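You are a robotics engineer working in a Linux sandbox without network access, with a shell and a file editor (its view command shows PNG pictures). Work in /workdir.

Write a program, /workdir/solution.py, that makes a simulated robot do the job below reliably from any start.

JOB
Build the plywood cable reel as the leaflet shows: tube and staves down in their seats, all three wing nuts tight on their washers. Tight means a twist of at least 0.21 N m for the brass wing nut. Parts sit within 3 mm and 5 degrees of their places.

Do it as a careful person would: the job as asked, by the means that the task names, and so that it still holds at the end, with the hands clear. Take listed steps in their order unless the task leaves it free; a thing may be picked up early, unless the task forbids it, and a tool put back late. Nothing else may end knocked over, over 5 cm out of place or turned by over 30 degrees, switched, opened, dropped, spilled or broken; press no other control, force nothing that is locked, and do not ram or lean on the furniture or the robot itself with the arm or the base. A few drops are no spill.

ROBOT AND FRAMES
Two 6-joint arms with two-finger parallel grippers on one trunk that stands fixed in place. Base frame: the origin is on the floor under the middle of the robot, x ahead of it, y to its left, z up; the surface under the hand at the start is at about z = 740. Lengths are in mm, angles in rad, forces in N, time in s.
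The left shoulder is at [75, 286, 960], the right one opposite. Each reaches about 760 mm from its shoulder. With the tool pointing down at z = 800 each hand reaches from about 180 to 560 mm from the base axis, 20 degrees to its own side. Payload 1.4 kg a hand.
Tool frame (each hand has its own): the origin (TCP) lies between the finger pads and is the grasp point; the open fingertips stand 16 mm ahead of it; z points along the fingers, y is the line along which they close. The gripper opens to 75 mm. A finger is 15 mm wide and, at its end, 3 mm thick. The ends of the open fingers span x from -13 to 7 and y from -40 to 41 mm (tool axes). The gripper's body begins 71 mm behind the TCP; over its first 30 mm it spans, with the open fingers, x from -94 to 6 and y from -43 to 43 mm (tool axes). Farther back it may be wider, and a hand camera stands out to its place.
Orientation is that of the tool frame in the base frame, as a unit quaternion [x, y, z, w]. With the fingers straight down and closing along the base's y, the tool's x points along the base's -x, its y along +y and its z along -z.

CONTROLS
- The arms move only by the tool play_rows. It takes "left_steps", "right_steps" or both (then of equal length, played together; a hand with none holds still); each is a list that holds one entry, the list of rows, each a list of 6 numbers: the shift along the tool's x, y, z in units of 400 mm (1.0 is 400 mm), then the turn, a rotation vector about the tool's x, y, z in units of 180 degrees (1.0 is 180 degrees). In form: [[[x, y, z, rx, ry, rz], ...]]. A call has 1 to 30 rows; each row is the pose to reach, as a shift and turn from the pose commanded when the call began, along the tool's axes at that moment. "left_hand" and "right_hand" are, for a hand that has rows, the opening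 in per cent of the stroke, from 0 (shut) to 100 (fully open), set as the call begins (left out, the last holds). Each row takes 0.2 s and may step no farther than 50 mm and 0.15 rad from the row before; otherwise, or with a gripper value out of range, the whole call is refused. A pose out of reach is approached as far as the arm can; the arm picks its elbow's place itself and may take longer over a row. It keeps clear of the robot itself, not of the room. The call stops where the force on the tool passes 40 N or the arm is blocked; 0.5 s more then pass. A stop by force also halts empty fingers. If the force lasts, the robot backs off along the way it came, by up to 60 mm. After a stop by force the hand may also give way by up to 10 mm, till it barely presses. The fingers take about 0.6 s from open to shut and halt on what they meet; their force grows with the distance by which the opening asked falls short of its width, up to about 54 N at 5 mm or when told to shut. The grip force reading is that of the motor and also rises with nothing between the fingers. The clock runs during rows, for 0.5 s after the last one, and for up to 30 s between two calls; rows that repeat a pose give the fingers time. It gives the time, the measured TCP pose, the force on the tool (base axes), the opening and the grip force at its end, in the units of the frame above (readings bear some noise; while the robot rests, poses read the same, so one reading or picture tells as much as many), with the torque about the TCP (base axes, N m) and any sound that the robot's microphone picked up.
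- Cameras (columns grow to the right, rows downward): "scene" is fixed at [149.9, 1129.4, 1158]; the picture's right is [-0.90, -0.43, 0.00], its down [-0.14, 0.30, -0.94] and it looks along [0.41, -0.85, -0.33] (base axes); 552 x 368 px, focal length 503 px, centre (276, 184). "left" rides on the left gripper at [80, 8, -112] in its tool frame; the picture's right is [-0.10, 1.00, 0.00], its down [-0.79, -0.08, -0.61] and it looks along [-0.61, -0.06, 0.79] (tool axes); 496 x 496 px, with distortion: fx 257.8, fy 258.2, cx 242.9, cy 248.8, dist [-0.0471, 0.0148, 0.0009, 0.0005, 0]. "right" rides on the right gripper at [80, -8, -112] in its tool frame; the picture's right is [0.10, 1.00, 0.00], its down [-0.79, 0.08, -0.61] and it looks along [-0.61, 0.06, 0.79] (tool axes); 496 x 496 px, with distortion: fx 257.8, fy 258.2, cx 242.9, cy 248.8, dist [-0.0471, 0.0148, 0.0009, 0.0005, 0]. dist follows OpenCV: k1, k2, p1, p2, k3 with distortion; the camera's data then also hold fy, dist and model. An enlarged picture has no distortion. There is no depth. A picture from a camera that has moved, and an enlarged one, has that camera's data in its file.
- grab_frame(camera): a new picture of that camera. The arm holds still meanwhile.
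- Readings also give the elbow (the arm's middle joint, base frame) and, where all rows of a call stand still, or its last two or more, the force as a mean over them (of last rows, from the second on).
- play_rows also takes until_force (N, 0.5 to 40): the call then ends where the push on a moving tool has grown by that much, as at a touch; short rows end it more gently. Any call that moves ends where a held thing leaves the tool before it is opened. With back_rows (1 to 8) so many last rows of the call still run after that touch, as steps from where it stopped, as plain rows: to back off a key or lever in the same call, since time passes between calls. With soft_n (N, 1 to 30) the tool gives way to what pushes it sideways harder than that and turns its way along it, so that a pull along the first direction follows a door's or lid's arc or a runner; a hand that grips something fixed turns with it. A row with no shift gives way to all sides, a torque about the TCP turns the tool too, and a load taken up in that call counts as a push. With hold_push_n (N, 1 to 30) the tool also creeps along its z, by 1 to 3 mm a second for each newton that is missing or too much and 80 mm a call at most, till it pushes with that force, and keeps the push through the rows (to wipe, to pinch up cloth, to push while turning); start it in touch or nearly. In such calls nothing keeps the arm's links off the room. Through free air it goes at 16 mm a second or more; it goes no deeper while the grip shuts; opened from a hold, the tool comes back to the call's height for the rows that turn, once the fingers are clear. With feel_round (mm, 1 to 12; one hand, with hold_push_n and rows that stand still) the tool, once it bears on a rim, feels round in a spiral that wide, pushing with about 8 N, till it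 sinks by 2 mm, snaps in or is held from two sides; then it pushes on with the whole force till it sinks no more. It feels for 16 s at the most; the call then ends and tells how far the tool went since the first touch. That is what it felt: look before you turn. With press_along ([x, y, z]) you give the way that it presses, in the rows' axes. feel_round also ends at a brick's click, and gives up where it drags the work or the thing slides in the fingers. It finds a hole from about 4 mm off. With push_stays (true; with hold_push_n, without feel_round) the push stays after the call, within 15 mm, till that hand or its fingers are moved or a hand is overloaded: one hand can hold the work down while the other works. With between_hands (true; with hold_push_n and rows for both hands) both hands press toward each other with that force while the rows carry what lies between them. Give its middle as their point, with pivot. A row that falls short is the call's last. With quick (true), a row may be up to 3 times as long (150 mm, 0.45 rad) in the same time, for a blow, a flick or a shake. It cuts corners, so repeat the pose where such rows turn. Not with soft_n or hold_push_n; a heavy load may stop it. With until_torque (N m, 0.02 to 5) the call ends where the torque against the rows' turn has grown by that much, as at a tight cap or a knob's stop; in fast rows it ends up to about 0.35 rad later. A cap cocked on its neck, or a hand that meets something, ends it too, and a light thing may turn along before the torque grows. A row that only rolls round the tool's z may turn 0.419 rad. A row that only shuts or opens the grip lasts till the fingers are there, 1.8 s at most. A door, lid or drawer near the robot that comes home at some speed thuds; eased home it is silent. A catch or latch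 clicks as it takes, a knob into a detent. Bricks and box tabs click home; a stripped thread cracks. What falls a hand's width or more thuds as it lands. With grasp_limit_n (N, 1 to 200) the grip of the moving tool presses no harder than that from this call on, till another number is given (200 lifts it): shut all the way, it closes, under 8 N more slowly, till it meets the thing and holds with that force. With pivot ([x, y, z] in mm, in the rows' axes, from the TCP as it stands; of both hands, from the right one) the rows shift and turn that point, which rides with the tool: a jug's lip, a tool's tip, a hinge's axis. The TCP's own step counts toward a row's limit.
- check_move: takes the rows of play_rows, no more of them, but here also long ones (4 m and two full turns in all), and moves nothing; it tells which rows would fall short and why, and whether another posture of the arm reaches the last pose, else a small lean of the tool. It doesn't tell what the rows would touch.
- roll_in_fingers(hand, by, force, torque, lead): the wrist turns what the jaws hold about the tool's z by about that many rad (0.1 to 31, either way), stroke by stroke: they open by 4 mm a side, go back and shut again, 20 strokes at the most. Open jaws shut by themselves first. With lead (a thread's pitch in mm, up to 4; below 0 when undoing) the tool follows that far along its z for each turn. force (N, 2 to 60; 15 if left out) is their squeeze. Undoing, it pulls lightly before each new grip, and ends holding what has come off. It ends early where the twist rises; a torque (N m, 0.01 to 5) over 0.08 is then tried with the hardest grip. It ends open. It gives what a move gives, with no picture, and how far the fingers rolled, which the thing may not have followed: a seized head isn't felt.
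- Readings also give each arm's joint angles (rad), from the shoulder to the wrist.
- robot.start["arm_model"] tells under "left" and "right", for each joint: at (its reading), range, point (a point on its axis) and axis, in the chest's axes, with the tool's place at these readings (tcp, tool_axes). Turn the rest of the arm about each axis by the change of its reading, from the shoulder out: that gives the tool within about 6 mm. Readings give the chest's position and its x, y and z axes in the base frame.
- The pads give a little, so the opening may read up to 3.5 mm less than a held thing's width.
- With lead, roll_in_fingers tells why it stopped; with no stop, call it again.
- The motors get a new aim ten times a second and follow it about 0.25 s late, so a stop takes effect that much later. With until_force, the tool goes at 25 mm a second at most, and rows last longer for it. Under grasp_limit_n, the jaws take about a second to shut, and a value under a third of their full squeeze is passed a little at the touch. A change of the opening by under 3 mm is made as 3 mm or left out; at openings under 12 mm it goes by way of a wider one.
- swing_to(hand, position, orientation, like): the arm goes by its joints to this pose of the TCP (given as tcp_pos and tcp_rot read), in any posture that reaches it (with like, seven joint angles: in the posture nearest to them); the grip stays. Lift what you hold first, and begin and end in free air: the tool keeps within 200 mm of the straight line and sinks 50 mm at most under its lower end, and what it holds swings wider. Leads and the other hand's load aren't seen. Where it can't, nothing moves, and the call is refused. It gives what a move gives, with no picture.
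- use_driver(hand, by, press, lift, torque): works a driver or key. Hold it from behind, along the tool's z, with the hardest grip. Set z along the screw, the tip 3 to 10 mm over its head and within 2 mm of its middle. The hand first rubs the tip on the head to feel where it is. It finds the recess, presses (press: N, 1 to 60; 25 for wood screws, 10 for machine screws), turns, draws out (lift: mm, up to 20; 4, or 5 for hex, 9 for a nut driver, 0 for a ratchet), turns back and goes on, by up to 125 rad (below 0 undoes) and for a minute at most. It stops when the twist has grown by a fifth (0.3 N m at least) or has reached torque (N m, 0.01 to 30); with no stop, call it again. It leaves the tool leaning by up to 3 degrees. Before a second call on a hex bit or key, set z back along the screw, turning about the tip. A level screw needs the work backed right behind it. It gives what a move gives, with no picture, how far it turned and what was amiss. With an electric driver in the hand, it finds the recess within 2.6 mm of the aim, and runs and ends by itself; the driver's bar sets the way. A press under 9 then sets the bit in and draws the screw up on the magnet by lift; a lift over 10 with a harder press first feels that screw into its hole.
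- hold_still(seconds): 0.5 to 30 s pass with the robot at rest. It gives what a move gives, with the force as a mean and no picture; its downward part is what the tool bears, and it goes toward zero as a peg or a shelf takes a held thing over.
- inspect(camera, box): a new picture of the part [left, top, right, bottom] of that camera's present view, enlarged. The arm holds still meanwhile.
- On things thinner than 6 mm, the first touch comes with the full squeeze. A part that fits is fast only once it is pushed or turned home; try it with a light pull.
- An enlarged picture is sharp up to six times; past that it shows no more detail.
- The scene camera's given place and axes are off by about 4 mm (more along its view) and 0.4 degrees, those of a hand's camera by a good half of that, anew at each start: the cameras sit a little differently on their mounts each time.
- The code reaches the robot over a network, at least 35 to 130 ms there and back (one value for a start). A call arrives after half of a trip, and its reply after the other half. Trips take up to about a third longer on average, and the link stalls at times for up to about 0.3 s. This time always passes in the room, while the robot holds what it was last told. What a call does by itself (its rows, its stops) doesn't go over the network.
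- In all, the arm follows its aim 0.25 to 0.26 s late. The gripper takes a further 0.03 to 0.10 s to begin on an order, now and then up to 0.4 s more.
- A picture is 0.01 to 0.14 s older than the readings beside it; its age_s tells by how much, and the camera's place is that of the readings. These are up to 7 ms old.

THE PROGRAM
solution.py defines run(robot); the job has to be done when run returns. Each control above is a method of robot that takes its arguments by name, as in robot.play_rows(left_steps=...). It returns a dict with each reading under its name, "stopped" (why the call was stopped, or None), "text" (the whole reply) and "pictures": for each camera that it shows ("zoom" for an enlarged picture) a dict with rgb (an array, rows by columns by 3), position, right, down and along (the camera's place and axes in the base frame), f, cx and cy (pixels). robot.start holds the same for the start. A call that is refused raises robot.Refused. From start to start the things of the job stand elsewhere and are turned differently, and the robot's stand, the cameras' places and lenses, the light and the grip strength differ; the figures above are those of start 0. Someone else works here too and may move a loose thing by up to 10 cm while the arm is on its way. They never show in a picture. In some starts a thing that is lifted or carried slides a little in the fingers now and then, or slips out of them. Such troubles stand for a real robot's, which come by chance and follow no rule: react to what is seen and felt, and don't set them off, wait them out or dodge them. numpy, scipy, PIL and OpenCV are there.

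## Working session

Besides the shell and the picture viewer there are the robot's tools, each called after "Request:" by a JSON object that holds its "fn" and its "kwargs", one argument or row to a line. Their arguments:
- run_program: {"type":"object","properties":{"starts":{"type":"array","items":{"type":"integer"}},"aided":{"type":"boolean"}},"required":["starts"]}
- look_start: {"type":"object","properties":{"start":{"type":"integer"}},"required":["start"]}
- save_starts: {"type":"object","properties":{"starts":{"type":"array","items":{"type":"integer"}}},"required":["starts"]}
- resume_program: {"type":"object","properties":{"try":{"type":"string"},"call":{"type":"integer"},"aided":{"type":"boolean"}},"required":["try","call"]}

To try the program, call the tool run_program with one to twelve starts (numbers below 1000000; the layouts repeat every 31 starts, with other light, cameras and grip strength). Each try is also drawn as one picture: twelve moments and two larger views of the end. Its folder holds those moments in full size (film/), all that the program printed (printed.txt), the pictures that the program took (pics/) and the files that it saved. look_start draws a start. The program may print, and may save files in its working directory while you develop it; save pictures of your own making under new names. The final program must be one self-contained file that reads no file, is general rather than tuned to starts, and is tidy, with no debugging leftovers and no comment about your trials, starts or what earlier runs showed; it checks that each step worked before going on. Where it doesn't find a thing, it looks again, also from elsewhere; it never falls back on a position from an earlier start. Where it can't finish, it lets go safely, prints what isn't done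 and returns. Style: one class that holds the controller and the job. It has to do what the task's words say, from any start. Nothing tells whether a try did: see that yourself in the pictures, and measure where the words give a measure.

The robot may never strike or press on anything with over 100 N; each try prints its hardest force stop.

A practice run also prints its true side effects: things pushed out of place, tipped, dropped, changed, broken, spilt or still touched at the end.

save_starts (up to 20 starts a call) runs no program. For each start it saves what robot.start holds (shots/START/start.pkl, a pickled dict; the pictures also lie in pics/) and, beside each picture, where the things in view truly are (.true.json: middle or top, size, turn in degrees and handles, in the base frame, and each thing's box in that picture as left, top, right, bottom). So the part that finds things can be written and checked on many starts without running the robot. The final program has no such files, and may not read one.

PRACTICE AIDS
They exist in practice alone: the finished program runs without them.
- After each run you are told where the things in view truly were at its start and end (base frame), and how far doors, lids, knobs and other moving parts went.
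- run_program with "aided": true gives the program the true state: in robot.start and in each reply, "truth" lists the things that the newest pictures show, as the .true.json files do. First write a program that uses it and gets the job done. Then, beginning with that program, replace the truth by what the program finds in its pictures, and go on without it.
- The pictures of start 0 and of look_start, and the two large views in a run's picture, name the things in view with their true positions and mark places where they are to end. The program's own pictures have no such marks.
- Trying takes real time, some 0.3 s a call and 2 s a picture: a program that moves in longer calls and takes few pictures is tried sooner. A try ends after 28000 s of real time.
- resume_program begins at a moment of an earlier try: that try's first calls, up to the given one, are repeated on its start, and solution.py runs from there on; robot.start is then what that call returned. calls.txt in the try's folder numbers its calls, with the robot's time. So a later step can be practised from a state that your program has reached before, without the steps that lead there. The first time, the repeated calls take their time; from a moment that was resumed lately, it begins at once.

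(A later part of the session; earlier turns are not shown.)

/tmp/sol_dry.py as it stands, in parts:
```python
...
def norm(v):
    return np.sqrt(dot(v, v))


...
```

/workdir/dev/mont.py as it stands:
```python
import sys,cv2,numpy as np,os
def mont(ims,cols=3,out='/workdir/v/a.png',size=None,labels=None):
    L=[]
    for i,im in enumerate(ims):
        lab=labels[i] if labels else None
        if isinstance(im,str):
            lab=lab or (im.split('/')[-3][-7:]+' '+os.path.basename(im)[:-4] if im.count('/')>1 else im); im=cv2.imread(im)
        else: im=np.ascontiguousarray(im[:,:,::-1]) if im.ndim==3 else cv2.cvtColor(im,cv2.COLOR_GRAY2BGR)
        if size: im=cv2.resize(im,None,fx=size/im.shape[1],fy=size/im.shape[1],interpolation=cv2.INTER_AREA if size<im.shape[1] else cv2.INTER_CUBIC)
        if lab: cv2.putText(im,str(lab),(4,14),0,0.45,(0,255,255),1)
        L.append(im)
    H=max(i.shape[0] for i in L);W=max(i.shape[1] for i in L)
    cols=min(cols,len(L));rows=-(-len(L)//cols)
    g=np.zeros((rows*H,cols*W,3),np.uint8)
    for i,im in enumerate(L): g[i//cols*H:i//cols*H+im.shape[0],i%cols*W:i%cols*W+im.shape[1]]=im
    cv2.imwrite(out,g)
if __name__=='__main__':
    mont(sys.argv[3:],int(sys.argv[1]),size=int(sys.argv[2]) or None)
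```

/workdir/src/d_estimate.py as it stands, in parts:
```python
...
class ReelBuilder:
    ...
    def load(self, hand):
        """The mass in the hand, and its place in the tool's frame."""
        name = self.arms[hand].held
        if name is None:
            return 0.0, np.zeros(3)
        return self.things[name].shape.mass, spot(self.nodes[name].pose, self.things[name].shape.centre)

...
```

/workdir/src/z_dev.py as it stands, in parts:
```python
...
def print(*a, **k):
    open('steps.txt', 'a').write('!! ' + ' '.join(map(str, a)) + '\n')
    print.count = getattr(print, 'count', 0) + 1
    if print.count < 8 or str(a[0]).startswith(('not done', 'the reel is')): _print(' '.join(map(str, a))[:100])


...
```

```bash
cd /workdir; ls runs | tail -8; cat dev/moved.py; cat dev/lg.py; for s in 3 11 25; do echo == $s; cat runs/031_start$s/steps.txt | cut -c1-150 | head -70; done | head -150
```

```text
030_start1
030_start13
030_start20
030_start7
031_start11
031_start12
031_start25
031_start3
# list jumps of things that lie far from both hands
import pickle,sys,numpy as np
for run in sys.argv[1:]:
    d=pickle.load(open('/workdir/runs/%s/log.pkl'%run,'rb')); seen=[]; out=[]; last=d['start']
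    for i,(n,k,r) in enumerate(d['log'],d.get('n0',0)+1):
        if 'left_tcp_pos' in r: last=r
        if not r.get('pictures'): continue
        for t in r.get('truth') or []:
            c=np.array(t.get('centre',t.get('top',[0,0,0])),float)
            if not any(a==t['name'] and np.linalg.norm(c-b)<8 for a,b in seen):
                seen.append((t['name'],c)); far=min(np.linalg.norm(c-last[h+'_tcp_pos']) for h in ('left','right'))
                if i>19 and far>45 and c[2]<830: out.append('%d %s %s d%.0f'%(i,t['name'],c.astype(int).tolist(),far))
    print(run,' | '.join(out))
# lg.py run first last [hand] : one line per call
import pickle,sys,numpy as np
np.set_printoptions(precision=1,suppress=True,linewidth=200)
d=pickle.load(open('/workdir/runs/%s/log.pkl'%sys.argv[1],'rb')); a,b=int(sys.argv[2]),int(sys.argv[3]); h=sys.argv[4] if len(sys.argv)>4 else 'left'
n0=d.get('n0',0)
for i,(n,k,r) in enumerate(d['log'],n0+1):
    if a<=i<=b:
        if 'left_tcp_pos' in r:
            print(i,n[:4],len(k.get(h+'_steps',[[]])[0]),k.get(h+'_hand','') and round(k[h+'_hand']*.75),np.array(r[h+'_tcp_pos']),'F',np.array(r[h+'_ft_force']),'o',r[h+'_opening'],r[h+'_grip_force'],r['stopped'] or '')
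        else:
            print(i,n[:4],' '.join('%s q%.2f s%.0f n%d'%(f['name'],f['quality'],f['surprise'],len(f['good'])) for f in d['fits'] if f['n']==i))
== 3
[21 16s] survey 
[32 54s] stationed [439. 257. 747.]
[32 54s] plan tube l15/4
[39 65s] plan tube l240/3
[50 78s] tube lowered 5.45
[51 79s] tube pressed -0.59
[55 83s] tube seated True [-0.18 -0.01 -0.05 -0.11  0.23  0.  ] 0.02
[55 83s] END tube done
[55 83s] plan stave 0 r115/11 l132/1
[63 95s] plan stave 0 r154/10 l132/1
[69 108s] plan stave 0 l132/0
[77 123s] plan stave 0 l154/0
[92 136s] stave 0 touched 1.38
[92 136s] stave 0 lowered 1.06
[98 139s] stave 0 touched 1.36
[98 139s] stave 0 lowered 0.94
[108 147s] stave 0 lowered 5.82
[109 148s] stave 0 pressed -0.48
[113 152s] stave 0 seated True [-0.81 -0.21 -0.74  0.12  0.03  0.25] -0.63
[113 152s] END stave 0 done
[113 152s] plan stave 1 l12/0
[120 162s] plan stave 1 l154/0
[138 178s] stave 1 lowered 6.11
[139 179s] stave 1 pressed -1.39
[143 182s] stave 1 seated True [-0.8  -0.35 -0.03 -0.13  0.35 -0.21] -0.12
[143 182s] END stave 1 done
[143 182s] plan stave 2 r12/10 l132/0
[152 198s] plan stave 2 r154/10 l132/0
[158 210s] plan stave 2 l132/0
[167 225s] plan stave 2 l154/0
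[187 245s] stave 2 lowered 6.16
[188 246s] stave 2 pressed -1.6
[192 250s] stave 2 seated True [-0.04 -0.27 -0.81 -0.12  0.09  0.15] -0.74
[192 250s] END stave 2 done
[192 250s] plan top l1/2
!! the jaws missed the top
[200 261s] RECOVER
[202 264s] plan top l81/2
!! the jaws missed the top
[209 275s] RECOVER
[211 279s] plan top l6/2
[219 296s] plan top l120/2
[226 303s] top lowered 10.59
[227 305s] top pressed 4.21
[231 309s] top seated True [-0.32 -0.74 -0.26  0.01  0.03  0.06] -0.18
[231 309s] END top done
[231 309s] plan hub l134/4
[241 324s] plan hub l216/2
[258 339s] hub lowered 11.49
[259 340s] hub pressed -1.09
[263 344s] hub seated True [ 0.36 -0.44 -0.51 -0.08  0.02 -0.04] -0.42
[263 344s] END hub done
[263 344s] plan washer 2 l4/16
[272 359s] plan washer 2 l240/7
[285 371s] washer 2 lowered 5.37
[286 372s] washer 2 pressed 7.39
[290 376s] washer 2 seated True [ 0.21 -0.31  0.02  0.04  0.04 -0.  ] 0.03
[290 376s] END washer 2 done
[290 376s] plan washer 0 l4/16
[299 390s] plan washer 0 l240/8
[308 398s] washer 0 touched 0.59
[308 398s] washer 0 lowered 0.95
[315 403s] washer 0 lowered 4.95
[316 404s] washer 0 pressed 7.8
[320 408s] washer 0 seated True [ 0.14  0.3  -0.1   0.02 -0.13 -0.  ] -0.07
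[320 408s] END washer 0 done
[320 408s] plan washer 1 l4/16
[329 421s] plan washer 1 l240/8
[342 432s] washer 1 touched 4.36
[342 432s] washer 1 lowered 4.42
== 11
[21 16s] survey 
[32 53s] stationed [443. 292. 747.]
[32 53s] plan tube l216/12
[40 67s] plan tube l240/11 l2/0
[46 80s] plan tube l2/0
[53 91s] plan tube l240/0
[63 101s] tube lowered 6.62
[64 102s] tube pressed -0.52
[68 106s] tube seated True [-0.78  0.05 -1.06  0.01  0.14 -0.02] -1.03
[68 106s] END tube done
[68 106s] plan stave 1 r3/10 l12/0
[77 119s] plan stave 1 r154/11 l12/0
[83 131s] plan stave 1 l12/0
[92 149s] plan stave 1 l154/0
[113 167s] stave 1 touched 1.57
[113 167s] stave 1 lowered 0.96
[127 177s] stave 1 lowered 5.81
[128 178s] stave 1 pressed 0.15
[132 181s] stave 1 seated True [-0.9   0.28 -0.76 -0.08  0.08 -0.04] -0.73
[132 181s] END stave 1 done
[132 181s] plan stave 0 r11/11 l132/0
[140 193s] plan stave 0 r154/11 l132/0
[146 203s] plan stave 0 l132/0
[155 219s] plan stave 0 l154/0
[162 230s] stave 0 lowered 5.14
[163 231s] stave 0 pressed -0.78
[167 235s] stave 0 seated True [-0.77  0.76 -0.09  0.33  0.42  0.01] -0.03
[167 235s] END stave 0 done
[167 235s] plan stave 2 r7/14 l13/3
[175 248s] plan stave 2 r154/13 l12/0
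[181 259s] plan stave 2 l12/0
[190 277s] plan stave 2 l154/0
[205 290s] stave 2 lowered 7.55
[206 291s] stave 2 pressed -1.67
[210 295s] stave 2 seated True [ 0.13  0.75 -1.15  0.05 -0.05 -0.41] -1.06
[210 295s] END stave 2 done
[210 295s] plan top l119/3
[219 313s] plan top l120/3
[230 324s] top lowered 8.74
[231 326s] top pressed 4.88
[235 329s] top seated True [ 0.13  0.17 -0.57 -0.    0.07  0.68] -0.41
[235 329s] END top done
[235 329s] plan hub l118/4
[243 342s] plan hub l216/1
[260 357s] hub lowered 9.46
[261 358s] hub pressed -0.8
[265 361s] hub seated True [ 0.35 -0.47 -0.84 -0.09  0.19  0.  ] -0.61
[265 361s] END hub done
[265 361s] plan washer 0 l3/15
[274 374s] plan washer 0 l240/5
[284 383s] washer 0 lowered 4.84
[285 384s] washer 0 pressed 7.8
[289 387s] washer 0 seated True [-0.02  0.28 -0.39  0.04  0.   -0.  ] -0.38
[289 387s] END washer 0 done
[289 387s] plan washer 2 l3/15
[300 402s] plan washer 2 l240/9
[310 412s] washer 2 lowered 5.03
[311 413s] washer 2 pressed 7.99
[315 416s] washer 2 seated True [ 0.23  0.24 -0.49  0.    0.12  0.  ] -0.46
[315 416s] END washer 2 done
[315 416s] plan washer 1 l3/16
[324 430s] plan washer 1 l240/9
[333 438s] washer 1 touched 1.3
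[333 438s] washer 1 lowered 1.28
[343 443s] washer 1 touched 3.32
[343 443s] washer 1 lowered 3.51
[344 445s] washer 1 pressed 9.7
[348 448s] washer 1 seated True [ 0.03 -0.24 -0.12  0.08 -0.   -0.  ] -0.1
[348 448s] END washer 1 done
[348 448s] plan nut 1 r3/22 l1/5
== 25
[21 18s] survey 
[32 48s] stationed [458. 295. 747.]
[32 48s] plan tube l35/4
[39 60s] plan tube l240/4
[56 77s] tube lowered 5.51
[57 78s] tube pressed -0.28
[61 82s] tube seated True [-0.58  0.02  0.18 -0.17  0.27  0.02] 0.27
```

```bash
cd /workdir; cat src/c_vision.py
```

```text
# ---------------------------------------------------------------- pictures

def make_view(camera, picture):
    """An undistorted picture with its pinhole model."""
    rgb, f, centre = picture["rgb"], picture["f"], np.array([picture["cx"], picture["cy"]])
    if "dist" in picture:
        lens = np.array([[f, 0, centre[0]], [0, picture["fy"], centre[1]], [0, 0, 1]])
        rgb = cv2.undistort(rgb, lens, np.array(picture["dist"], float), None, lens * [[1, 1, 1], [1, f / lens[1, 1], 1], [1, 1, 1]])
    return SimpleNamespace(camera=camera, rgb=rgb, f=f, centre=centre, size=np.array(rgb.shape[1::-1]),
                           smooth=cv2.GaussianBlur(rgb.astype(np.float32), (0, 0), 0.7), chamfer=None, colours=None)


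def stated_pose(picture):
    T = shift(*picture["position"])
    T[:3, :3] = Rotation.from_matrix(np.array([picture["right"], picture["down"], picture["along"]]).T).as_matrix()
    return T


def project(view, points):
    return points[..., :2] / np.maximum(points[..., 2:], 5.0) * view.f + view.centre


def pixel_at(view, pixels):
    """Rows and columns of the pixels, and whether each shows the room rather than the robot or nothing."""
    inside = ((pixels > 2) & (pixels < view.size - 3)).all(-1)
    column, row = np.moveaxis(np.clip(pixels + 0.5, 0, view.size - 1).astype(np.int32), -1, 0)
    return row, column, inside & ~view.hidden[row, column]


def colour_maps(view):
    """For each pixel, how much it looks like wood, blue paint, brass, steel and the bare table."""
    if view.colours is None:
        rgb = view.smooth / view.white
        hue, saturation, value = cv2.split(cv2.cvtColor(rgb.astype(np.float32) + 0.02, cv2.COLOR_RGB2HSV))

        def ramp(x, none, full):
            return np.clip((x - none) / (full - none), 0, 1)

        view.colours = np.array([
            ramp(hue, 8, 18) * ramp(hue, 48, 42) * ramp(saturation, 0.18, 0.3) * ramp(value, 0.3, 0.5),
            ramp(hue, 190, 203) * ramp(hue, 245, 232) * ramp(saturation, 0.22, 0.36),
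            ramp(hue, 36, 43) * ramp(hue, 80, 68) * ramp(saturation, 0.14, 0.3) * ramp(value, 0.3, 0.5),
            ramp(saturation, 0.24, 0.15) * ramp(value, 1.1, 1.3) * (1 - 0.5 * ramp(value, 1.8, 2.2)),
            ramp(saturation, 0.24, 0.15) * ramp(value, 1.5, 1.3) * ramp(value, 0.45, 0.6)])
    return view.colours


def chamfer_maps(view):
    """For each of eight directions, the distance from every pixel to the nearest edge of about that direction."""
    if view.chamfer is None:
        dx, dy = (cv2.Sobel(view.smooth, cv2.CV_32F, i, 1 - i) for i in (1, 0))
        size = dx * dx + dy * dy
        strongest = size.argmax(-1)[..., None]
        dx, dy, size = (np.take_along_axis(a, strongest, -1)[..., 0] for a in (dx, dy, size))
        floor = max(14.0, 2.5 * np.sqrt(np.median(size)))
        edge = cv2.Canny(dx.astype(np.int16), dy.astype(np.int16), floor, 2 * floor, L2gradient=True) > 0
        direction = np.arctan2(dx, -dy) * 8 / PI
        view.chamfer = np.array([
            cv2.distanceTransform((~edge | (np.abs(wrap(direction - k, 8)) > 1.0)).astype(np.uint8), cv2.DIST_L2, 3)
            for k in range(8)])
    return view.chamfer


def facing(edges, eyes):
    """Which edges would show from eyes (in the shape's frame) if nothing stood before them."""
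    place, _, a, b, _ = edges.transpose(1, 0, 2)
    sees_a, sees_b = eyes @ a.T > dot(a, place), eyes @ b.T > dot(b, place)
    return np.where(dot(a, b) < 0.8, sees_a | sees_b, sees_a ^ sees_b)


def distinct(view, edges, pose):
    """Which edges are not the faint lower edge of a side that shows as a mere line."""
    place, _, a, b, widths = edges.transpose(1, 0, 2)
    sight = invert(pose)[:3, 3] - place
    strips = widths[:, :2] * np.c_[dot(sight, a), dot(sight, b)] * view.f / dot(sight, sight)[:, None]
    lower = np.minimum(a @ pose[:3, :3].T @ view.up, b @ pose[:3, :3].T @ view.up) < -0.7
    return ~lower | (strips.max(1) > np.maximum(4.0, 2.2 * view.f / norm(sight)))


def unblocked(starts, eye, shape):
    """Which straight lines from starts to eye (in the shape's frame) pass the shape by."""
    ray = eye - starts + 1e-9
    crossings = (np.array([shape.low, shape.high])[:, None] - starts) / ray
    enter, leave = np.maximum(crossings.min(0).max(1), 0), np.minimum(crossings.max(0).min(1), 1)
    near = leave > enter
    free = np.ones(len(starts), bool)
    if near.any():
        share = enter[near, None] + (leave - enter)[near, None] * np.linspace(0.02, 1, 48) ** 1.5
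        free[near] = shape.distance(starts[near, None] + share[..., None] * ray[near, None]).min(1) > -0.1
    return free


def match(view, shape, edges, poses, tolerance):
    """How well the shape at each of the poses (in the camera's frame) explains the picture, and how much of it shows."""
    places = carry(poses, edges[:, 0])
    pixels = project(view, places)
    run = project(view, places + 0.1 * edges[:, 1] @ np.swapaxes(poses[:, :3, :3], 1, 2)) - pixels
    direction = np.rint(np.arctan2(run[..., 1], run[..., 0]) * 8 / PI).astype(int) % 8
    row, column, shown = pixel_at(view, pixels)
    front = facing(edges, invert(poses)[:, :3, 3])
    reach = np.maximum(1.3, tolerance * view.f / np.maximum(places[..., 2], 20))
    close = 1 / (1 + (chamfer_maps(view)[direction, row, column] / reach) ** 2)
    seen = (front & shown).sum(1)
    score = (close * (front & shown)).sum(1) / (seen + 2)
    if shape.colour is not None:
        row, column, shown = pixel_at(view, project(view, carry(poses, shape.inside)))
        score *= 0.4 + 0.6 * (colour_maps(view)[shape.colour, row, column] * shown).sum(1) / (shown.sum(1) + 0.5)
    return score, seen / (front.sum(1) + 1e-9)


def colour_share(view, shape, pose, edges):
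    """How much of what lies just inside the edges has the shape's colour."""
    if shape.colour is None:
        return 1.0
    depth = np.minimum(edges[:, 4, :2] / 2, 3.0)
    inner = edges[:, 0] - edges[:, 2] * depth[:, 1:] - edges[:, 3] * depth[:, :1]
    row, column, _ = pixel_at(view, project(view, carry(pose, inner)))
    maps = colour_maps(view)[:, row, column]
    return np.mean(1 - maps[:STEEL].max(0) if shape.colour == STEEL else maps[shape.colour])


def anneal(score, shape, spread, finest, rng, count=400):
    """Searches the twists of the shape within the covariance spread for the one that scores best."""
    root = np.linalg.cholesky(spread + 1e-12 * np.eye(6))
    sample = shape.outline[::max(1, len(shape.outline) // 40)]
    motion = np.concatenate([np.broadcast_to(np.eye(3), (len(sample), 3, 3)), np.cross(sample[:, None], np.eye(3)).transpose(0, 2, 1)], 2) @ root
    sizes, axes = np.linalg.eigh(np.einsum("nij,nik->jk", motion, motion) / len(sample))
    sizes, root = np.sqrt(np.maximum(sizes, 1e-12)), root @ axes
    tolerance = max(finest, sizes.max() / 2.5)
    trials = rng.normal(size=(2 * count, 6))
    trials[0] = 0
    while True:
        scores = score(trials @ root.T, tolerance)
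        order = np.argsort(0.004 * dot(trials, trials) - scores)
        if tolerance < 0.7 * finest:
            return root @ trials[order[0]], scores[order[0]]
        best = trials[order[:count // 10]]
        trials = best[(rng.random(count) ** 2 * len(best)).astype(int)]
        trials = np.vstack([best, trials + rng.normal(size=trials.shape) * np.minimum(0.5, 0.6 * tolerance / sizes)])
        tolerance *= 0.72


def edge_offsets(view, shape, edges, pose, reach):
    """Looks for each edge along its normal. Gives the pixels off, their slope for a twist, and which were found."""
    place, tangent, a, b, _ = edges.transpose(1, 0, 2)
    R, eye = pose[:3, :3], invert(pose)[:3, 3]
    points = carry(pose, place)
    pixels = project(view, points)
    along = unit(project(view, points + 0.01 * tangent @ R.T) - pixels)
    across = along[:, ::-1] * [1, -1]
    sees_a, sees_b = dot(eye - place, a) > 0, dot(eye - place, b) > 0
    higher = (a - b) @ R.T @ view.up
    own_a = np.where(sees_a & sees_b, higher > 0, sees_a)
    inward = -np.where(own_a[:, None], b, a)
    across *= np.sign(dot(project(view, points + 0.01 * inward @ R.T) - pixels, across) + 1e-15)[:, None]
    steps = np.arange(-np.ceil(reach) - 1, np.ceil(reach) + 1.1, 0.5)
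    grid = (pixels[:, None] + steps[:, None] * across[:, None]).astype(np.float32)
    profile = sum(cv2.remap(view.smooth, *np.moveaxis(grid + np.float32(k * along[:, None]), -1, 0), cv2.INTER_LINEAR,
                            borderMode=cv2.BORDER_REPLICATE) for k in (-1, 0, 1)) / 3
    rise = profile[:, 2:] - profile[:, :-2]
    steps, strength = steps[1:-1], norm(rise)
    weight = np.sqrt(strength) * np.exp(-0.5 * (steps / (0.6 * reach)) ** 2)
    if shape.colour is not None:
        signed = (sees_a ^ sees_b) | (np.abs(higher) > 0.5)
        weight *= np.where(signed[:, None] & (rise @ TINTS[shape.colour] < 0), 0.4, 1.0)
    peak = (strength[:, 1:-1] >= strength[:, :-2]) & (strength[:, 1:-1] > strength[:, 2:]) & (strength[:, 1:-1] > 5)
    index, each = (weight[:, 1:-1] * peak).argmax(1) + 1, np.arange(len(edges))
    before, top, after = (strength[each, index + k] for k in (-1, 0, 1))
    offsets = steps[index] + 0.25 * (before - after) / np.minimum(before - 2 * top + after, -1e-6)
    pull = np.c_[across, -dot(across, points[:, :2]) / points[:, 2]] * (view.f / points[:, 2:]) @ R
    return offsets, np.c_[pull, np.cross(place, pull)], peak.any(1)


def fit_edges(view, shape, edges, pose, spread, start, reach):
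    """The twist from pose that lays the edges on those of the picture, its information, and the share that fits."""
    prior, estimate = np.linalg.inv(spread), start
    grain = np.hypot(0.5, 0.12 * view.f / norm(spot(pose, shape.centre)))
    for reach in np.geomspace(max(reach, 3 * grain), 3 * grain, 4):
        offsets, slope, found = edge_offsets(view, shape, edges, pose @ twist(estimate), reach)
        known, step = untwist(invert(pose @ twist(estimate)) @ pose), np.zeros(6)
        for scale in (reach / 2, reach / 3, reach / 4):
            miss = offsets - slope @ step
            weight = found / (1 + (miss / scale) ** 2) ** 2 / grain ** 2 / max(1.0, np.sqrt(len(edges) / 12))
            information = slope.T @ (slope * weight[:, None])
            step = np.linalg.solve(information + prior, slope.T @ (weight * offsets) + prior @ known)
        estimate = untwist(twist(estimate) @ twist(step))
    return estimate, information, found & (np.abs(offsets - slope @ step) < 1.6 * grain)
```

```bash
cd /workdir; python3 - <<'E'
import pickle,numpy as np
for run in ['031_start25','031_start11','031_start3','031_start12']:
    d=pickle.load(open('runs/%s/log.pkl'%run,'rb')); last=None; out=[]
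    for i,(n,k,r) in enumerate(d['log'],1):
        for t in r.get('truth') or []:
            if 'board' in t['name'] or 'tray' in t['name']:
                c=np.array(t.get('centre',t.get('top')),float)
                if last is None or np.linalg.norm(c-last)>0.8:
                    out.append('%d %s %s'%(i,t['name'],c.round(1).tolist())); last=c
    print(run,out)
print([t['name'] for t in d['start']['truth']])
E
for s in 3 11 25 12; do echo == $s; tail -n +70 runs/031_start$s/steps.txt | cut -c1-130 | grep -v stroke| head -40; done
```

```text
031_start25 ['1 hardware board [332.0, 25.0, 748.0]', '246 hardware board [331.0, 20.0, 748.0]', '271 hardware board [332.0, 17.0, 748.0]', '292 hardware board [333.0, 13.0, 748.0]']
031_start11 ['1 hardware board [415.0, 25.0, 748.0]', '272 hardware board [415.0, 23.0, 748.0]', '296 hardware board [416.0, 23.0, 748.0]', '298 hardware board [416.0, 21.0, 748.0]', '299 hardware board [415.0, 21.0, 748.0]', '322 hardware board [415.0, 17.0, 748.0]', '323 hardware board [415.0, 18.0, 748.0]']
031_start3 ['1 hardware board [338.0, 19.0, 748.0]', '270 hardware board [339.0, 17.0, 748.0]', '297 hardware board [339.0, 15.0, 748.0]', '327 hardware board [340.0, 14.0, 748.0]']
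031_start12 ['1 hardware board [365.0, -225.0, 748.0]']
['bottom flange with tie rods', 'arbor tube', 'drum stave', 'drum stave', 'drum stave', 'top flange', 'hub plate', 'wide washer', 'wide washer', 'wide washer', 'brass wing nut', 'brass wing nut', 'brass wing nut', 'hardware board', 'flange rest']
== 3
[342 432s] washer 1 lowered 4.42
[343 434s] washer 1 pressed 8.68
[347 437s] washer 1 seated True [ 0.08  0.24  0.3   0.   -0.06 -0.  ] 0.32
[347 437s] END washer 1 done
[347 437s] plan nut 0 l20/47 r2/21 l1/5
[356 454s] plan nut 0 l226/44 r2/21 l1/5
!!    TEXT 357 left hand out of reach, approached as far as the arm can: row 21 (row 21: the arm would meet the robot's body; shor
!! the move was cut short: out of reach
[358 462s] RECOVER
[358 462s] plan nut 0 l226/50 r2/29 l1/13
[368 482s] END nut 0 
== 11
[348 448s] plan nut 1 r3/22 l1/5
[358 467s] plan nut 1 r226/18 l1/5
[364 480s] plan nut 1 l1/5
[374 500s] plan nut 1 l226/1
[381 510s] nut 1 lowered 5.17
[383 516s] nut 1 started -6.01
!!    STOP 399 stopped in row 6 (left hand): the held thing left the tool; the commanded pose is now the measured one
!! the move was cut short: stopped in row 6 (left hand): the held thing left the tool; the commanded pose is now the measured one
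[400 544s] RECOVER
[477 674s] END nut 1 done
[477 674s] plan nut 0 l2/23 l1/5
[488 693s] plan nut 0 l226/15 l1/5
[494 708s] plan nut 0 l1/5
[503 724s] plan nut 0 l226/2
[510 735s] nut 0 lowered 5.11
[512 741s] nut 0 started -5.84
[591 871s] END nut 0 done
[591 871s] plan nut 2 l11/47 r2/22 l1/6
!! the jaws missed the nut 2
[599 886s] RECOVER
[601 889s] plan nut 2 l16/47 r2/22 l1/6
!! the nut 2 is not where it was
[603 893s] RECOVER
[607 899s] END nut 2 
== 25
== 12
[420 630s] RECOVER
!! the top is nowhere to be seen
[448 693s] RECOVER
!! the top is nowhere to be seen
[476 758s] RECOVER
!! the top is nowhere to be seen
[504 825s] RECOVER
!! the top is nowhere to be seen
[532 888s] RECOVER
!! the top is nowhere to be seen
[560 949s] RECOVER
!! the top is nowhere to be seen
[588 1014s] RECOVER
[588 1014s] END top 
!! the top could not be brought to its place
!! the top is nowhere to be seen
[616 1074s] RECOVER
!! the top is nowhere to be seen
[644 1138s] RECOVER
!! the top is nowhere to be seen
[672 1202s] RECOVER
!! the top is nowhere to be seen
[700 1268s] RECOVER
!! the top is nowhere to be seen
[728 1330s] RECOVER
!! the top is nowhere to be seen
[756 1392s] RECOVER
!! the top is nowhere to be seen
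[784 1454s] RECOVER
!! the top is nowhere to be seen
[812 1517s] RECOVER
!! the top is nowhere to be seen
[840 1580s] RECOVER
[840 1580s] END top 
!! the top could not be brought to its place
[840 1580s] RECOVER
[841 1590s] RECOVER
!! not done: top, hub, washer 0, washer 1, washer 2, nut 0, nut 1, nut 2
```

```bash
cd /workdir; python3 dev/lg.py 031_start3 263 273; python3 dev/lg.py 031_start3 290 299; python3 dev/lg.py 031_start3 355 360;  python3 - <<'E'
import pickle,numpy as np
d=pickle.load(open('runs/031_start3/log.pkl','rb'))
for i in (356,357): 
    r=d['log'][i-1][2]; print(r['text'][:400]); print(r.get('state',{}).get('left'))
for i in range(263,273):
    r=d['log'][i-1][2]; print(i,[(t['name'][:6],t.get('centre',t.get('top'))) for t in r.get('truth') or [] if 'board' in t['name'] or 'washer' in t['name']])
E
```

```text
263 insp top q0.98 s2 n66 rod 0 q0.83 s0 n65 rod 1 q0.84 s0 n62 rod 2 q0.85 s1 n62 hub q0.89 s2 n165
264 play 17 36 [351.8 -27.9 816.9] F [0.  1.1 3.2] o 36.2 0.2 
265 insp washer 2 q1.00 s0 n58
266 play 9  [366.6 -32.8 774.2] F [-3.   3.9  0.6] o 36.2 0.0 
267 play 2  [367.  -32.6 774.6] F [ 0.1 -0.4 -0.7] o 36.2 0.1 
268 play 5  [364.9 -30.3 767.7] F [-1.9  0.7  5.3] o 36.2 0.4 
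269 insp washer 2 q0.98 s1 n58
270 play 1 0.0 [365.3 -30.2 767.6] F [-2.6  4.   4.8] o 21.6 52.1 
271 play 9  [352.2 -28.4 817.8] F [ 1.6 -0.7 -3.9] o 21.6 52.1 
272 insp washer 2 q1.00 s1 n38
273 play 17  [422.7 306.3 936.8] F [-6.8 -3.8 -2.1] o 21.4 52.2 
290 insp hub q0.88 s2 n40 rod 0 q0.65 s0 n60 washer 2 q1.00 s2 n45
291 play 17 36 [355.3  15.7 816.5] F [-0.2  0.3  1.8] o 36.4 0.1 
292 insp washer 0 q1.00 s8 n58
293 play 9  [370.5   9.1 773.7] F [-4.3  3.8  2.9] o 36.4 0.1 
294 play 2  [371.8  10.7 774.5] F [-1.2  0.  -0.7] o 36.4 0.2 
295 play 5  [368.9  13.1 766.6] F [-2.3  2.2  3.9] o 36.4 0.1 
296 insp washer 0 q0.98 s3 n58
297 play 1 0.0 [369.6  13.6 766.7] F [-0.8  2.2  5. ] o 21.6 52.2 
298 play 10  [355.5  15.  816.5] F [ 1.7  0.9 -3.9] o 21.6 51.8 
299 insp washer 0 q1.00 s1 n38
355 play 1 0.0 [311.3 388.6 749.9] F [-3.9 -1.4  8.4] o 10.9 24.7 
356 play 10  [291.5 399.3 797.3] F [ 1.8 -1.3 -4.5] o 7.3 39.7 
357 play 23  [ 320.3 -114.7  825.9] F [-0.9  0.7  3.1] o 7.3 40.4 
358 swin 0  [ 321.7 -114.8  826.2] F [-0.1  1.3 -0.3] o 7.3 40.5 
359 play 5  [ 333.8 -153.3  810.1] F [-2.3  9.9  0.8] o 7.3 40.0 
360 play 8  [ 353.2 -159.2  770.6] F [-3.9  8.7  1.3] o 7.3 39.9 
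t: 454.3
left_tcp_pos: [291.5, 399.3, 797.3]
left_tcp_rot: [0.312, 0.877, -0.116, 0.348]
left_ft_force: [1.8, -1.3, -4.5]
left_ft_torque: [0.05, 0.05, 0.06]
left_opening: 7.3
left_grip_force: 39.7
left_joint angles: [-0.726, 0.138, 0.0, 2.585, 0.25, 0.836, -1.344]
left_elbow: [102.0, 336.9, 1221.1]
right_tcp_pos: [299.9, -376.2, 1007.1]
right_tcp_rot: [0.154, 0.982, -0.019, 0.111]
right_ft_force: 
(array([ 0.73381474,  0.12142428,  1.00221609,  0.26134429, -0.74798745,
        1.35264603]), array([ 0.7265304 ,  0.13829442,  1.01409547,  0.24978814, -0.73432723,
        1.34406502]), array([ 1.        , -1.        , -1.        ,  1.        ,  0.85092049,
        1.        ]), (0.012, array([ 2.5793225 , -3.1054289 ,  9.82166378])))
t: 461.2
left_tcp_pos: [320.3, -114.7, 825.9]
left_tcp_rot: [0.096, 0.916, 0.0, 0.39]
left_ft_force: [-0.9, 0.7, 3.1]
left_ft_torque: [0.07, 0.09, -0.04]
left_opening: 7.3
left_grip_force: 40.4
left_joint angles: [1.175, 0.703, 0.0, 1.613, 0.365, 2.253, 0.801]
left_elbow: [134.1, 124.0, 1160.9]
left hand out of reach, approached as far as the arm can: row 21 (row 21: the arm would meet the robot's
(array([-1.22997468,  0.78041683,  0.04118494,  0.28978287,  0.74438299,
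       -0.8768082 ]), array([-1.17506317,  0.70305522,  0.04240338,  0.36513516,  0.68219648,
       -0.80098123]), array([-1.,  1., -1.,  1.,  1., -1.]), (0.012, array([ 2.5793225 , -3.1054289 ,  9.82166378])))
263 [('wide w', [377.0, 60.0, 757.0]), ('wide w', [373.0, 16.0, 757.0]), ('wide w', [369.0, -28.0, 757.0]), ('hardwa', [338.0, 19.0, 748.0])]
264 [('wide w', [377.0, 60.0, 757.0]), ('wide w', [373.0, 16.0, 757.0]), ('wide w', [369.0, -28.0, 757.0]), ('hardwa', [338.0, 19.0, 748.0])]
265 [('wide w', [377.0, 60.0, 757.0]), ('wide w', [373.0, 16.0, 757.0]), ('wide w', [369.0, -28.0, 757.0]), ('hardwa', [338.0, 19.0, 748.0])]
266 [('wide w', [377.0, 60.0, 757.0]), ('wide w', [373.0, 16.0, 757.0]), ('wide w', [369.0, -28.0, 757.0]), ('hardwa', [338.0, 19.0, 748.0])]
267 [('wide w', [377.0, 60.0, 757.0]), ('wide w', [373.0, 16.0, 757.0]), ('wide w', [369.0, -28.0, 757.0]), ('hardwa', [338.0, 19.0, 748.0])]
268 [('wide w', [377.0, 60.0, 757.0]), ('wide w', [373.0, 16.0, 757.0]), ('wide w', [369.0, -28.0, 757.0]), ('hardwa', [338.0, 19.0, 748.0])]
269 [('wide w', [377.0, 60.0, 757.0]), ('wide w', [373.0, 16.0, 757.0]), ('wide w', [369.0, -28.0, 757.0]), ('hardwa', [338.0, 19.0, 748.0])]
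270 [('wide w', [378.0, 57.0, 757.0]), ('wide w', [374.0, 13.0, 757.0]), ('wide w', [369.0, -29.0, 757.0]), ('hardwa', [339.0, 17.0, 748.0])]
271 [('wide w', [378.0, 57.0, 757.0]), ('wide w', [374.0, 13.0, 757.0]), ('wide w', [356.0, -26.0, 806.0]), ('hardwa', [339.0, 17.0, 748.0])]
272 [('wide w', [378.0, 57.0, 757.0]), ('wide w', [374.0, 13.0, 757.0]), ('wide w', [357.0, -26.0, 806.0]), ('hardwa', [339.0, 17.0, 748.0])]
```

View /workdir/start0/pics/000_scene.png

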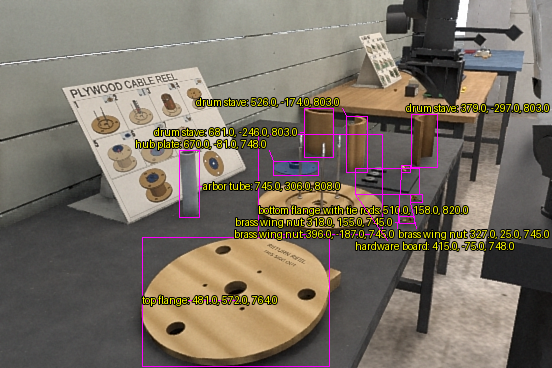

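```bash
cd /workdir; python3 - <<'E'
import pickle,numpy as np,glob
np.set_printoptions(precision=2,suppress=True,linewidth=200)
for run in sorted(glob.glob('runs/0[23]*')):
    try: d=pickle.load(open(run+'/log.pkl','rb'))
    except Exception as e: continue
    best={}
    for i,(n,k,r) in enumerate(d['log'],1):
        if 'left_elbow' in r:
            for h in ('left','right'):
                q=r[h+'_joint angles']
                if h not in best or q[0]>best[h][0][0]: best[h]=(q,r[h+'_elbow'],i)
    if best: print(run[5:],[(h,v[0][:2],v[1],v[2]) for h,v in best.items() if v[0][0]>0.98])
E
```

```text
020_start6 []
021_start6 []
022_start6 []
023_start6 [('left', [1.155, 1.025], [159.0, 75.0, 1097.0], 125)]
025_start12 []
025_start13 []
025_start14 []
025_start15 []
025_start16 []
025_start17 []
025_start18 []
025_start19 []
025_start20 []
025_start21 []
025_start22 []
025_start23 []
026_start26 [('right', [1.021, 0.386], [122.2, -197.8, 1205.1], 849)]
026_start27 [('left', [1.035, 0.949], [179.9, 98.0, 1113.0], 131)]
026_start29 [('right', [1.08, 0.787], [158.1, -117.2, 1146.0], 416)]
026_start30 [('left', [1.056, 1.251], [193.0, 64.2, 1042.8], 574)]
030_start1 [('left', [1.004, 1.103], [197.0, 83.9, 1079.1], 58)]
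030_start13 [('left', [1.196, 0.475], [112.1, 169.0, 1195.1], 58)]
030_start20 [('left', [1.157, 0.792], [144.0, 109.9, 1145.0], 61), ('right', [0.99, 0.752], [170.0, -131.9, 1153.2], 108)]
030_start7 [('left', [1.002, 0.935], [184.9, 104.0, 1116.9], 95)]
031_start11 [('left', [1.021, 1.168], [197.0, 76.1, 1063.1], 483)]
031_start12 [('right', [1.267, 0.394], [95.9, -184.1, 1204.1], 679)]
031_start25 [('left', [0.99, 0.532], [144.9, 171.1, 1188.1], 293), ('right', [1.127, 0.906], [158.0, -94.0, 1123.1], 311)]
031_start3 [('left', [1.204, 0.927], [143.0, 83.8, 1118.0], 363)]
```

```bash
cd /workdir; head -68 runs/031_start12/steps.txt | cut -c1-130; tail -n 22 runs/031_start25/steps.txt | cut -c1-130
```

```text
[21 17s] survey 
[21 17s] plan hub r164/6
[31 56s] plan hub r216/5
[38 68s] END hub 
[38 68s] plan nut 0 l53/18
[46 87s] plan nut 0 l226/15
[55 105s] plan nut 0 l53/16
!! no way to move the nut 0
[64 122s] RECOVER
!! no way to move the nut 0
[64 122s] RECOVER
[73 137s] plan nut 0 l53/32
!! no way to move the nut 0
[82 154s] RECOVER
!! no way to move the nut 0
[82 154s] RECOVER
[91 169s] plan nut 0 l62/48
[98 183s] plan nut 0 l226/48
[107 202s] plan nut 0 l35/48
[115 216s] plan nut 0 l226/46
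[125 233s] plan nut 0 l5/46
[133 244s] plan nut 0 l226/36
[139 255s] END nut 0 
[149 277s] stationed [354.  56. 747.]
[149 277s] plan tube l225/4
[158 291s] plan tube l240/4
[172 305s] tube lowered 5.6
[173 306s] tube pressed 0.39
[177 310s] tube seated True [-2.3   1.54  0.63  0.72  0.71  0.31] 0.91
[177 310s] END tube done
[177 310s] plan stave 0 r3/0
[185 326s] plan stave 0 r154/0
[202 342s] stave 0 lowered 6.15
[203 343s] stave 0 pressed -1.08
[207 346s] stave 0 seated True [-0.82  0.36 -0.95  0.12  0.01  0.22] -0.82
[207 346s] END stave 0 done
[207 346s] plan stave 1 r12/0
[215 359s] plan stave 1 r154/1
[229 372s] stave 1 lowered 4.69
[230 373s] stave 1 pressed -1.24
[234 377s] stave 1 seated True [-0.21  0.32 -0.79  0.1  -0.02 -0.16] -0.66
[234 377s] END stave 1 done
[234 377s] plan stave 2 r14/10 r132/0
[241 387s] plan stave 2 r154/10 r132/0
[247 400s] plan stave 2 r132/0
[258 415s] plan stave 2 r154/0
[283 440s] stave 2 touched 2.29
[283 440s] stave 2 lowered 2.46
[292 445s] stave 2 touched 2.32
[292 445s] stave 2 lowered 2.15
[309 458s] stave 2 touched 2.76
[309 458s] stave 2 lowered 2.3
[325 473s] stave 2 lowered 5.64
[326 474s] stave 2 pressed -0.4
[330 478s] stave 2 seated True [ 4.64 -3.97  9.02  0.25  0.12  0.55] 9.2
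!! the stave 2 is not down in its seat
[330 478s] RECOVER
[330 478s] plan stave 2 l132/0
[338 494s] plan stave 2 l154/0
[353 506s] stave 2 lowered 6.44
[354 508s] stave 2 pressed -0.86
[358 511s] stave 2 seated True [-0.21 -0.71 -1.29 -0.15 -0.08  0.24] -1.07
[358 511s] END stave 2 done
[358 511s] plan top l91/2
!! the top has left the fingers
[365 527s] RECOVER
!! no way to move the top
[392 571s] RECOVER
[239 317s] plan washer 2 l4/15
[248 331s] plan washer 2 l240/6
[259 343s] washer 2 lowered 5.91
[260 344s] washer 2 pressed 6.77
[264 348s] washer 2 seated True [-0.24  0.01 -0.34 -0.04 -0.1  -0.  ] -0.32
[264 348s] END washer 2 done
[264 348s] plan washer 0 l4/16
[273 363s] plan washer 0 l240/7
[280 371s] washer 0 lowered 5.4
[281 372s] washer 0 pressed 7.23
[285 376s] washer 0 seated True [-0.18 -0.17 -0.23  0.03 -0.04 -0.  ] -0.22
[285 376s] END washer 0 done
[285 376s] plan washer 1 l4/15
[294 391s] plan washer 1 l240/7
[304 401s] washer 1 lowered 6.02
[305 402s] washer 1 pressed 7.1
[309 406s] washer 1 seated True [-0.16  0.04  0.05  0.13 -0.   -0.  ] 0.08
[309 406s] END washer 1 done
[309 406s] plan nut 2 r150/33 r2/20 l1/5
!! the nut 2 is not where it was
[312 418s] RECOVER
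[317 431s] END nut 2 
```

```bash
cd /workdir; python3 dev/lg.py 031_start12 300 331 right | cut -c1-200; python3 - <<'E'
import pickle,numpy as np
d=pickle.load(open('runs/031_start12/log.pkl','rb'))
for i in list(range(282,285))+list(range(322,331)):
    r=d['log'][i-1][2]; print(i,[(t['name'][:6],t.get('centre',t.get('top'))) for t in r.get('truth') or [] if 'stave' in t['name'] or 'bottom' in t['name']])
E
```

```text
300 play 2  [302.6  89.8 873. ] F [ 0.2 -0.6 -1.1] o 10.0 52.7 
301 play 2  [301.8  89.5 873. ] F [-0.2  0.5 -1. ] o 10.0 53.5 
302 insp reel q0.54 s2 n13 stave 2 q0.45 s23 n33
303 insp stave 2 q0.83 s3 n30
304 play 4  [299.9  85.3 876.3] F [ 4.5  7.8 -0.8] o 10.0 53.1 
305 play 2  [298.1  86.  875.9] F [-0.5 -0.7 -2.1] o 10.0 53.1 
306 play 2  [298.7  85.6 875.8] F [-0.4 -0.1 -1.6] o 10.0 53.1 
307 play 5  [298.9  85.2 869.2] F [-2.1 -2.7  3.7] o 10.0 53.3 
308 insp stave 2 q1.00 s0 n12
309 insp reel q0.86 s0 n117
310 play 4  [298.9  86.4 873.9] F [ 1.7  2.  -3.8] o 10.0 53.4 
311 insp stave 2 q1.00 s5 n29
312 insp reel q0.87 s0 n111 stave 2 q0.00 s0 n10
313 play 8  [305.8  92.6 877.3] F [ 3.9  7.2 -1.5] o 10.0 53.3 
314 play 2  [305.7  92.8 877.1] F [-1.8 -2.4 -1.5] o 10.0 52.4 
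315 play 2  [305.3  93.1 877.1] F [-1.1 -1.5 -1.7] o 10.0 52.6 
316 play 2  [305.4  92.9 877.1] F [-1.2 -1.3 -2. ] o 10.0 53.3 
317 insp 
318 insp reel q0.90 s0 n105
319 play 2  [304.7  92.7 876.8] F [ 0.2 -1.6 -1.5] o 10.0 53.0 
320 insp stave 2 q1.00 s1 n28
321 play 3  [304.3  92.7 876.7] F [-0.3 -0.9 -0.2] o 10.0 53.0 
322 play 2  [303.3  93.4 876.9] F [-0.7 -1.8 -1.6] o 10.0 53.1 
323 play 2  [304.7  92.7 877. ] F [ 0.7  0.8 -1.1] o 10.0 53.1 
324 play 2  [305.   93.  877.1] F [-1.  -0.3 -1.7] o 10.0 53.5 
325 play 6  [304.   91.1 865.9] F [-2.8 -3.8  2.2] o 10.0 52.7 
326 play 3  [303.5  90.6 865.3] F [0.4 2.1 6.8] o 10.0 53.6 
327 play 1 30 [300.6  87.8 861.2] F [-2.8 -3.7 -0.4] o 30.0 0.0 
328 play 10  [295.6  77.7 911.8] F [ 0.9  0.3 -4.2] o 30.0 0.1 
329 insp reel q0.75 s1 n128 rod 0 q0.38 s0 n42 rod 1 q0.42 s0 n88 rod 2 q0.62 s2 n85 stave 2 q0.78 s8 n102
330 insp reel q0.80 s0 n99 rod 0 q0.81 s1 n43 rod 1 q0.68 s0 n88 stave 2 q0.67 s0 n103
331 play 25  [ 162.6 -526.2  999.6] F [ 2.8 -3.7  1.3] o 30.0 0.0 
282 [('bottom', [350.0, 55.0, 820.0]), ('drum s', [305.0, 25.0, 809.0]), ('drum s', [398.0, 30.0, 809.0]), ('drum s', [345.0, 110.0, 814.0])]
283 [('bottom', [350.0, 55.0, 820.0]), ('drum s', [305.0, 25.0, 809.0]), ('drum s', [398.0, 30.0, 809.0]), ('drum s', [345.0, 110.0, 814.0])]
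284 [('bottom', [350.0, 55.0, 820.0]), ('drum s', [305.0, 25.0, 809.0]), ('drum s', [398.0, 30.0, 809.0]), ('drum s', [346.0, 112.0, 819.0])]
322 [('bottom', [350.0, 55.0, 820.0]), ('drum s', [305.0, 25.0, 809.0]), ('drum s', [398.0, 30.0, 809.0]), ('drum s', [351.0, 121.0, 830.0])]
323 [('bottom', [350.0, 55.0, 820.0]), ('drum s', [305.0, 25.0, 809.0]), ('drum s', [398.0, 30.0, 809.0]), ('drum s', [352.0, 120.0, 830.0])]
324 [('bottom', [350.0, 55.0, 820.0]), ('drum s', [305.0, 25.0, 809.0]), ('drum s', [398.0, 30.0, 809.0]), ('drum s', [352.0, 121.0, 830.0])]
325 [('bottom', [350.0, 55.0, 820.0]), ('drum s', [305.0, 25.0, 809.0]), ('drum s', [398.0, 30.0, 809.0]), ('drum s', [350.0, 118.0, 818.0])]
326 [('bottom', [350.0, 55.0, 820.0]), ('drum s', [305.0, 25.0, 809.0]), ('drum s', [398.0, 30.0, 809.0]), ('drum s', [350.0, 118.0, 818.0])]
327 [('bottom', [350.0, 55.0, 820.0]), ('drum s', [305.0, 25.0, 809.0]), ('drum s', [398.0, 30.0, 809.0]), ('drum s', [354.0, 119.0, 815.0])]
328 [('bottom', [350.0, 55.0, 820.0]), ('drum s', [305.0, 25.0, 809.0]), ('drum s', [398.0, 30.0, 809.0]), ('drum s', [354.0, 121.0, 815.0])]
329 [('bottom', [350.0, 55.0, 820.0]), ('drum s', [305.0, 25.0, 809.0]), ('drum s', [398.0, 30.0, 809.0]), ('drum s', [354.0, 121.0, 815.0])]
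330 [('bottom', [350.0, 55.0, 820.0]), ('drum s', [305.0, 25.0, 809.0]), ('drum s', [398.0, 30.0, 809.0]), ('drum s', [354.0, 121.0, 815.0])]
```

```bash
cd /workdir; cat dev/pv.py; python3 dev/lg.py 031_start12 258 299 right | cut -c1-160; python3 dev/pv.py 031_start12 330 4 260 261 263 264 282 283 302 303 311 312 317 320
```

```text
# pv.py run size cols n1 n2 ... : pictures of calls with fitted edges
import glob,sys,pickle,cv2,numpy as np
sys.path.insert(0,'/workdir/dev')
from mont import mont
run='/workdir/runs/'+sys.argv[1]; d=pickle.load(open(run+'/log.pkl','rb')); n0=d.get('n0',0)
f=[x for x in sorted(glob.glob(run+'/pics/*.png')) if '/000_' not in x]
shots=[i for i,(n,k,r) in enumerate(d['log'],n0+1) for _ in r.get('pictures',{})]
f=f[len(f)-len(shots):]; ims=[];labs=[]
for a in sys.argv[4:]:
    n=int(a.strip('r')); 
    if n not in shots: n=min(shots,key=lambda s:abs(s-n))
    im=cv2.imread(f[shots.index(n)])[:,:,::-1].copy(); lab=str(n)
    for x in d['fits']:
        if x['n']==n and 'r' not in a:
            lab+=' %s %.2f'%(x['name'][:2],x['quality'])
            for u,g in zip(x['px'],x['good']): cv2.circle(im,(int(u[0]*4),int(u[1]*4)),4,(0,255,0) if g else (255,0,0),-1,cv2.LINE_AA,2)
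    ims.append(im);labs.append(lab)
mont(ims,int(sys.argv[3]),size=int(sys.argv[2]),labels=labs)
258 insp stave 2 q0.87 s8 n128
259 play 21  [303.1 111.8 898.4] F [0.8 0.4 1.4] o 10.0 53.0 
260 insp stave 2 q0.83 s2 n119
261 insp reel q0.72 s1 n140 stave 0 q0.82 s2 n56 stave 1 q0.91 s0 n35 tube q0.74 s1 n74 rod 0 q0.49 s1 n86 rod 1 q0.60 s0 n87 rod 2 q0.61 s0 n23 stave 2 q0.81 s
262 play 7  [303.3  91.  872.8] F [-0.5  1.8  1.2] o 10.0 53.6 
263 insp stave 2 q0.62 s1 n32
264 insp reel q0.88 s0 n113
265 play 2  [304.1  90.3 873.2] F [-1.6 -2.  -2.2] o 10.0 53.0 
266 play 2  [303.4  90.4 873.1] F [ 1.8  1.4 -0.7] o 10.0 52.8 
267 play 2  [302.2  89.5 872.6] F [-0.4  0.1 -0.9] o 10.0 53.0 
268 play 2  [303.4  90.1 873. ] F [0.7 1.  0.1] o 10.0 53.0 
269 play 2  [303.8  89.7 873. ] F [ 0.6  1.2 -0.8] o 10.0 53.1 
270 insp stave 2 q0.78 s0 n32
271 insp reel q0.89 s0 n114
272 play 3  [304.1  90.7 877.3] F [ 2.7  4.8 -2.2] o 10.0 52.5 
273 play 2  [307.4  93.2 878.1] F [ 0.1  1.3 -0.7] o 10.0 53.1 
274 play 2  [306.3  93.5 878.1] F [-0.2  1.2 -0.7] o 10.0 53.5 
275 play 2  [306.   93.8 878.1] F [ 0.1 -1.6 -1.3] o 10.0 52.5 
276 play 2  [305.9  93.8 878.2] F [ 1.   0.2 -1.8] o 10.0 52.6 
277 insp reel q1.00 s5 n14 stave 2 q0.74 s2 n31
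278 play 5  [302.6  91.  877.5] F [-4.4 -4.8 -1.7] o 10.0 52.8 
279 play 2  [303.8  89.4 877.5] F [ 0.4  1.  -1.5] o 10.0 54.3 
280 play 2  [302.2  90.5 877.7] F [ 0.1 -0.4 -1.3] o 10.0 52.8 
281 play 6  [301.3  88.9 868. ] F [-4.7 -6.9  2.2] o 10.0 52.9 
282 insp stave 2 q0.74 s1 n31
283 insp reel q0.84 s0 n116
284 play 4  [301.5  90.3 873.8] F [ 0.8  2.6 -3. ] o 10.0 52.9 
285 insp stave 2 q0.69 s0 n32
286 insp reel q0.90 s0 n113
287 play 2  [301.7  90.1 873.5] F [ 1.7  0.3 -1.1] o 10.0 53.1 
288 insp stave 2 q0.53 s0 n32
289 insp reel q0.89 s0 n113
290 play 5  [301.2  89.4 868. ] F [-4.1 -7.1  2.1] o 10.0 53.7 
291 insp stave 2 q0.70 s0 n33
292 insp reel q0.84 s0 n116
293 play 4  [301.9  90.1 873.3] F [ 2.1  3.4 -1.9] o 10.0 52.4 
294 insp stave 2 q0.77 s0 n31
295 insp reel q0.89 s0 n113
296 play 2  [302.7  89.9 873. ] F [ 1.2  2.6 -1.3] o 10.0 52.9 
297 play 2  [302.9  89.7 873. ] F [ 0.9  1.1 -0.6] o 10.0 52.9 
298 insp reel q0.83 s0 n12 stave 2 q1.00 s2 n16
299 insp reel q0.87 s0 n112
```

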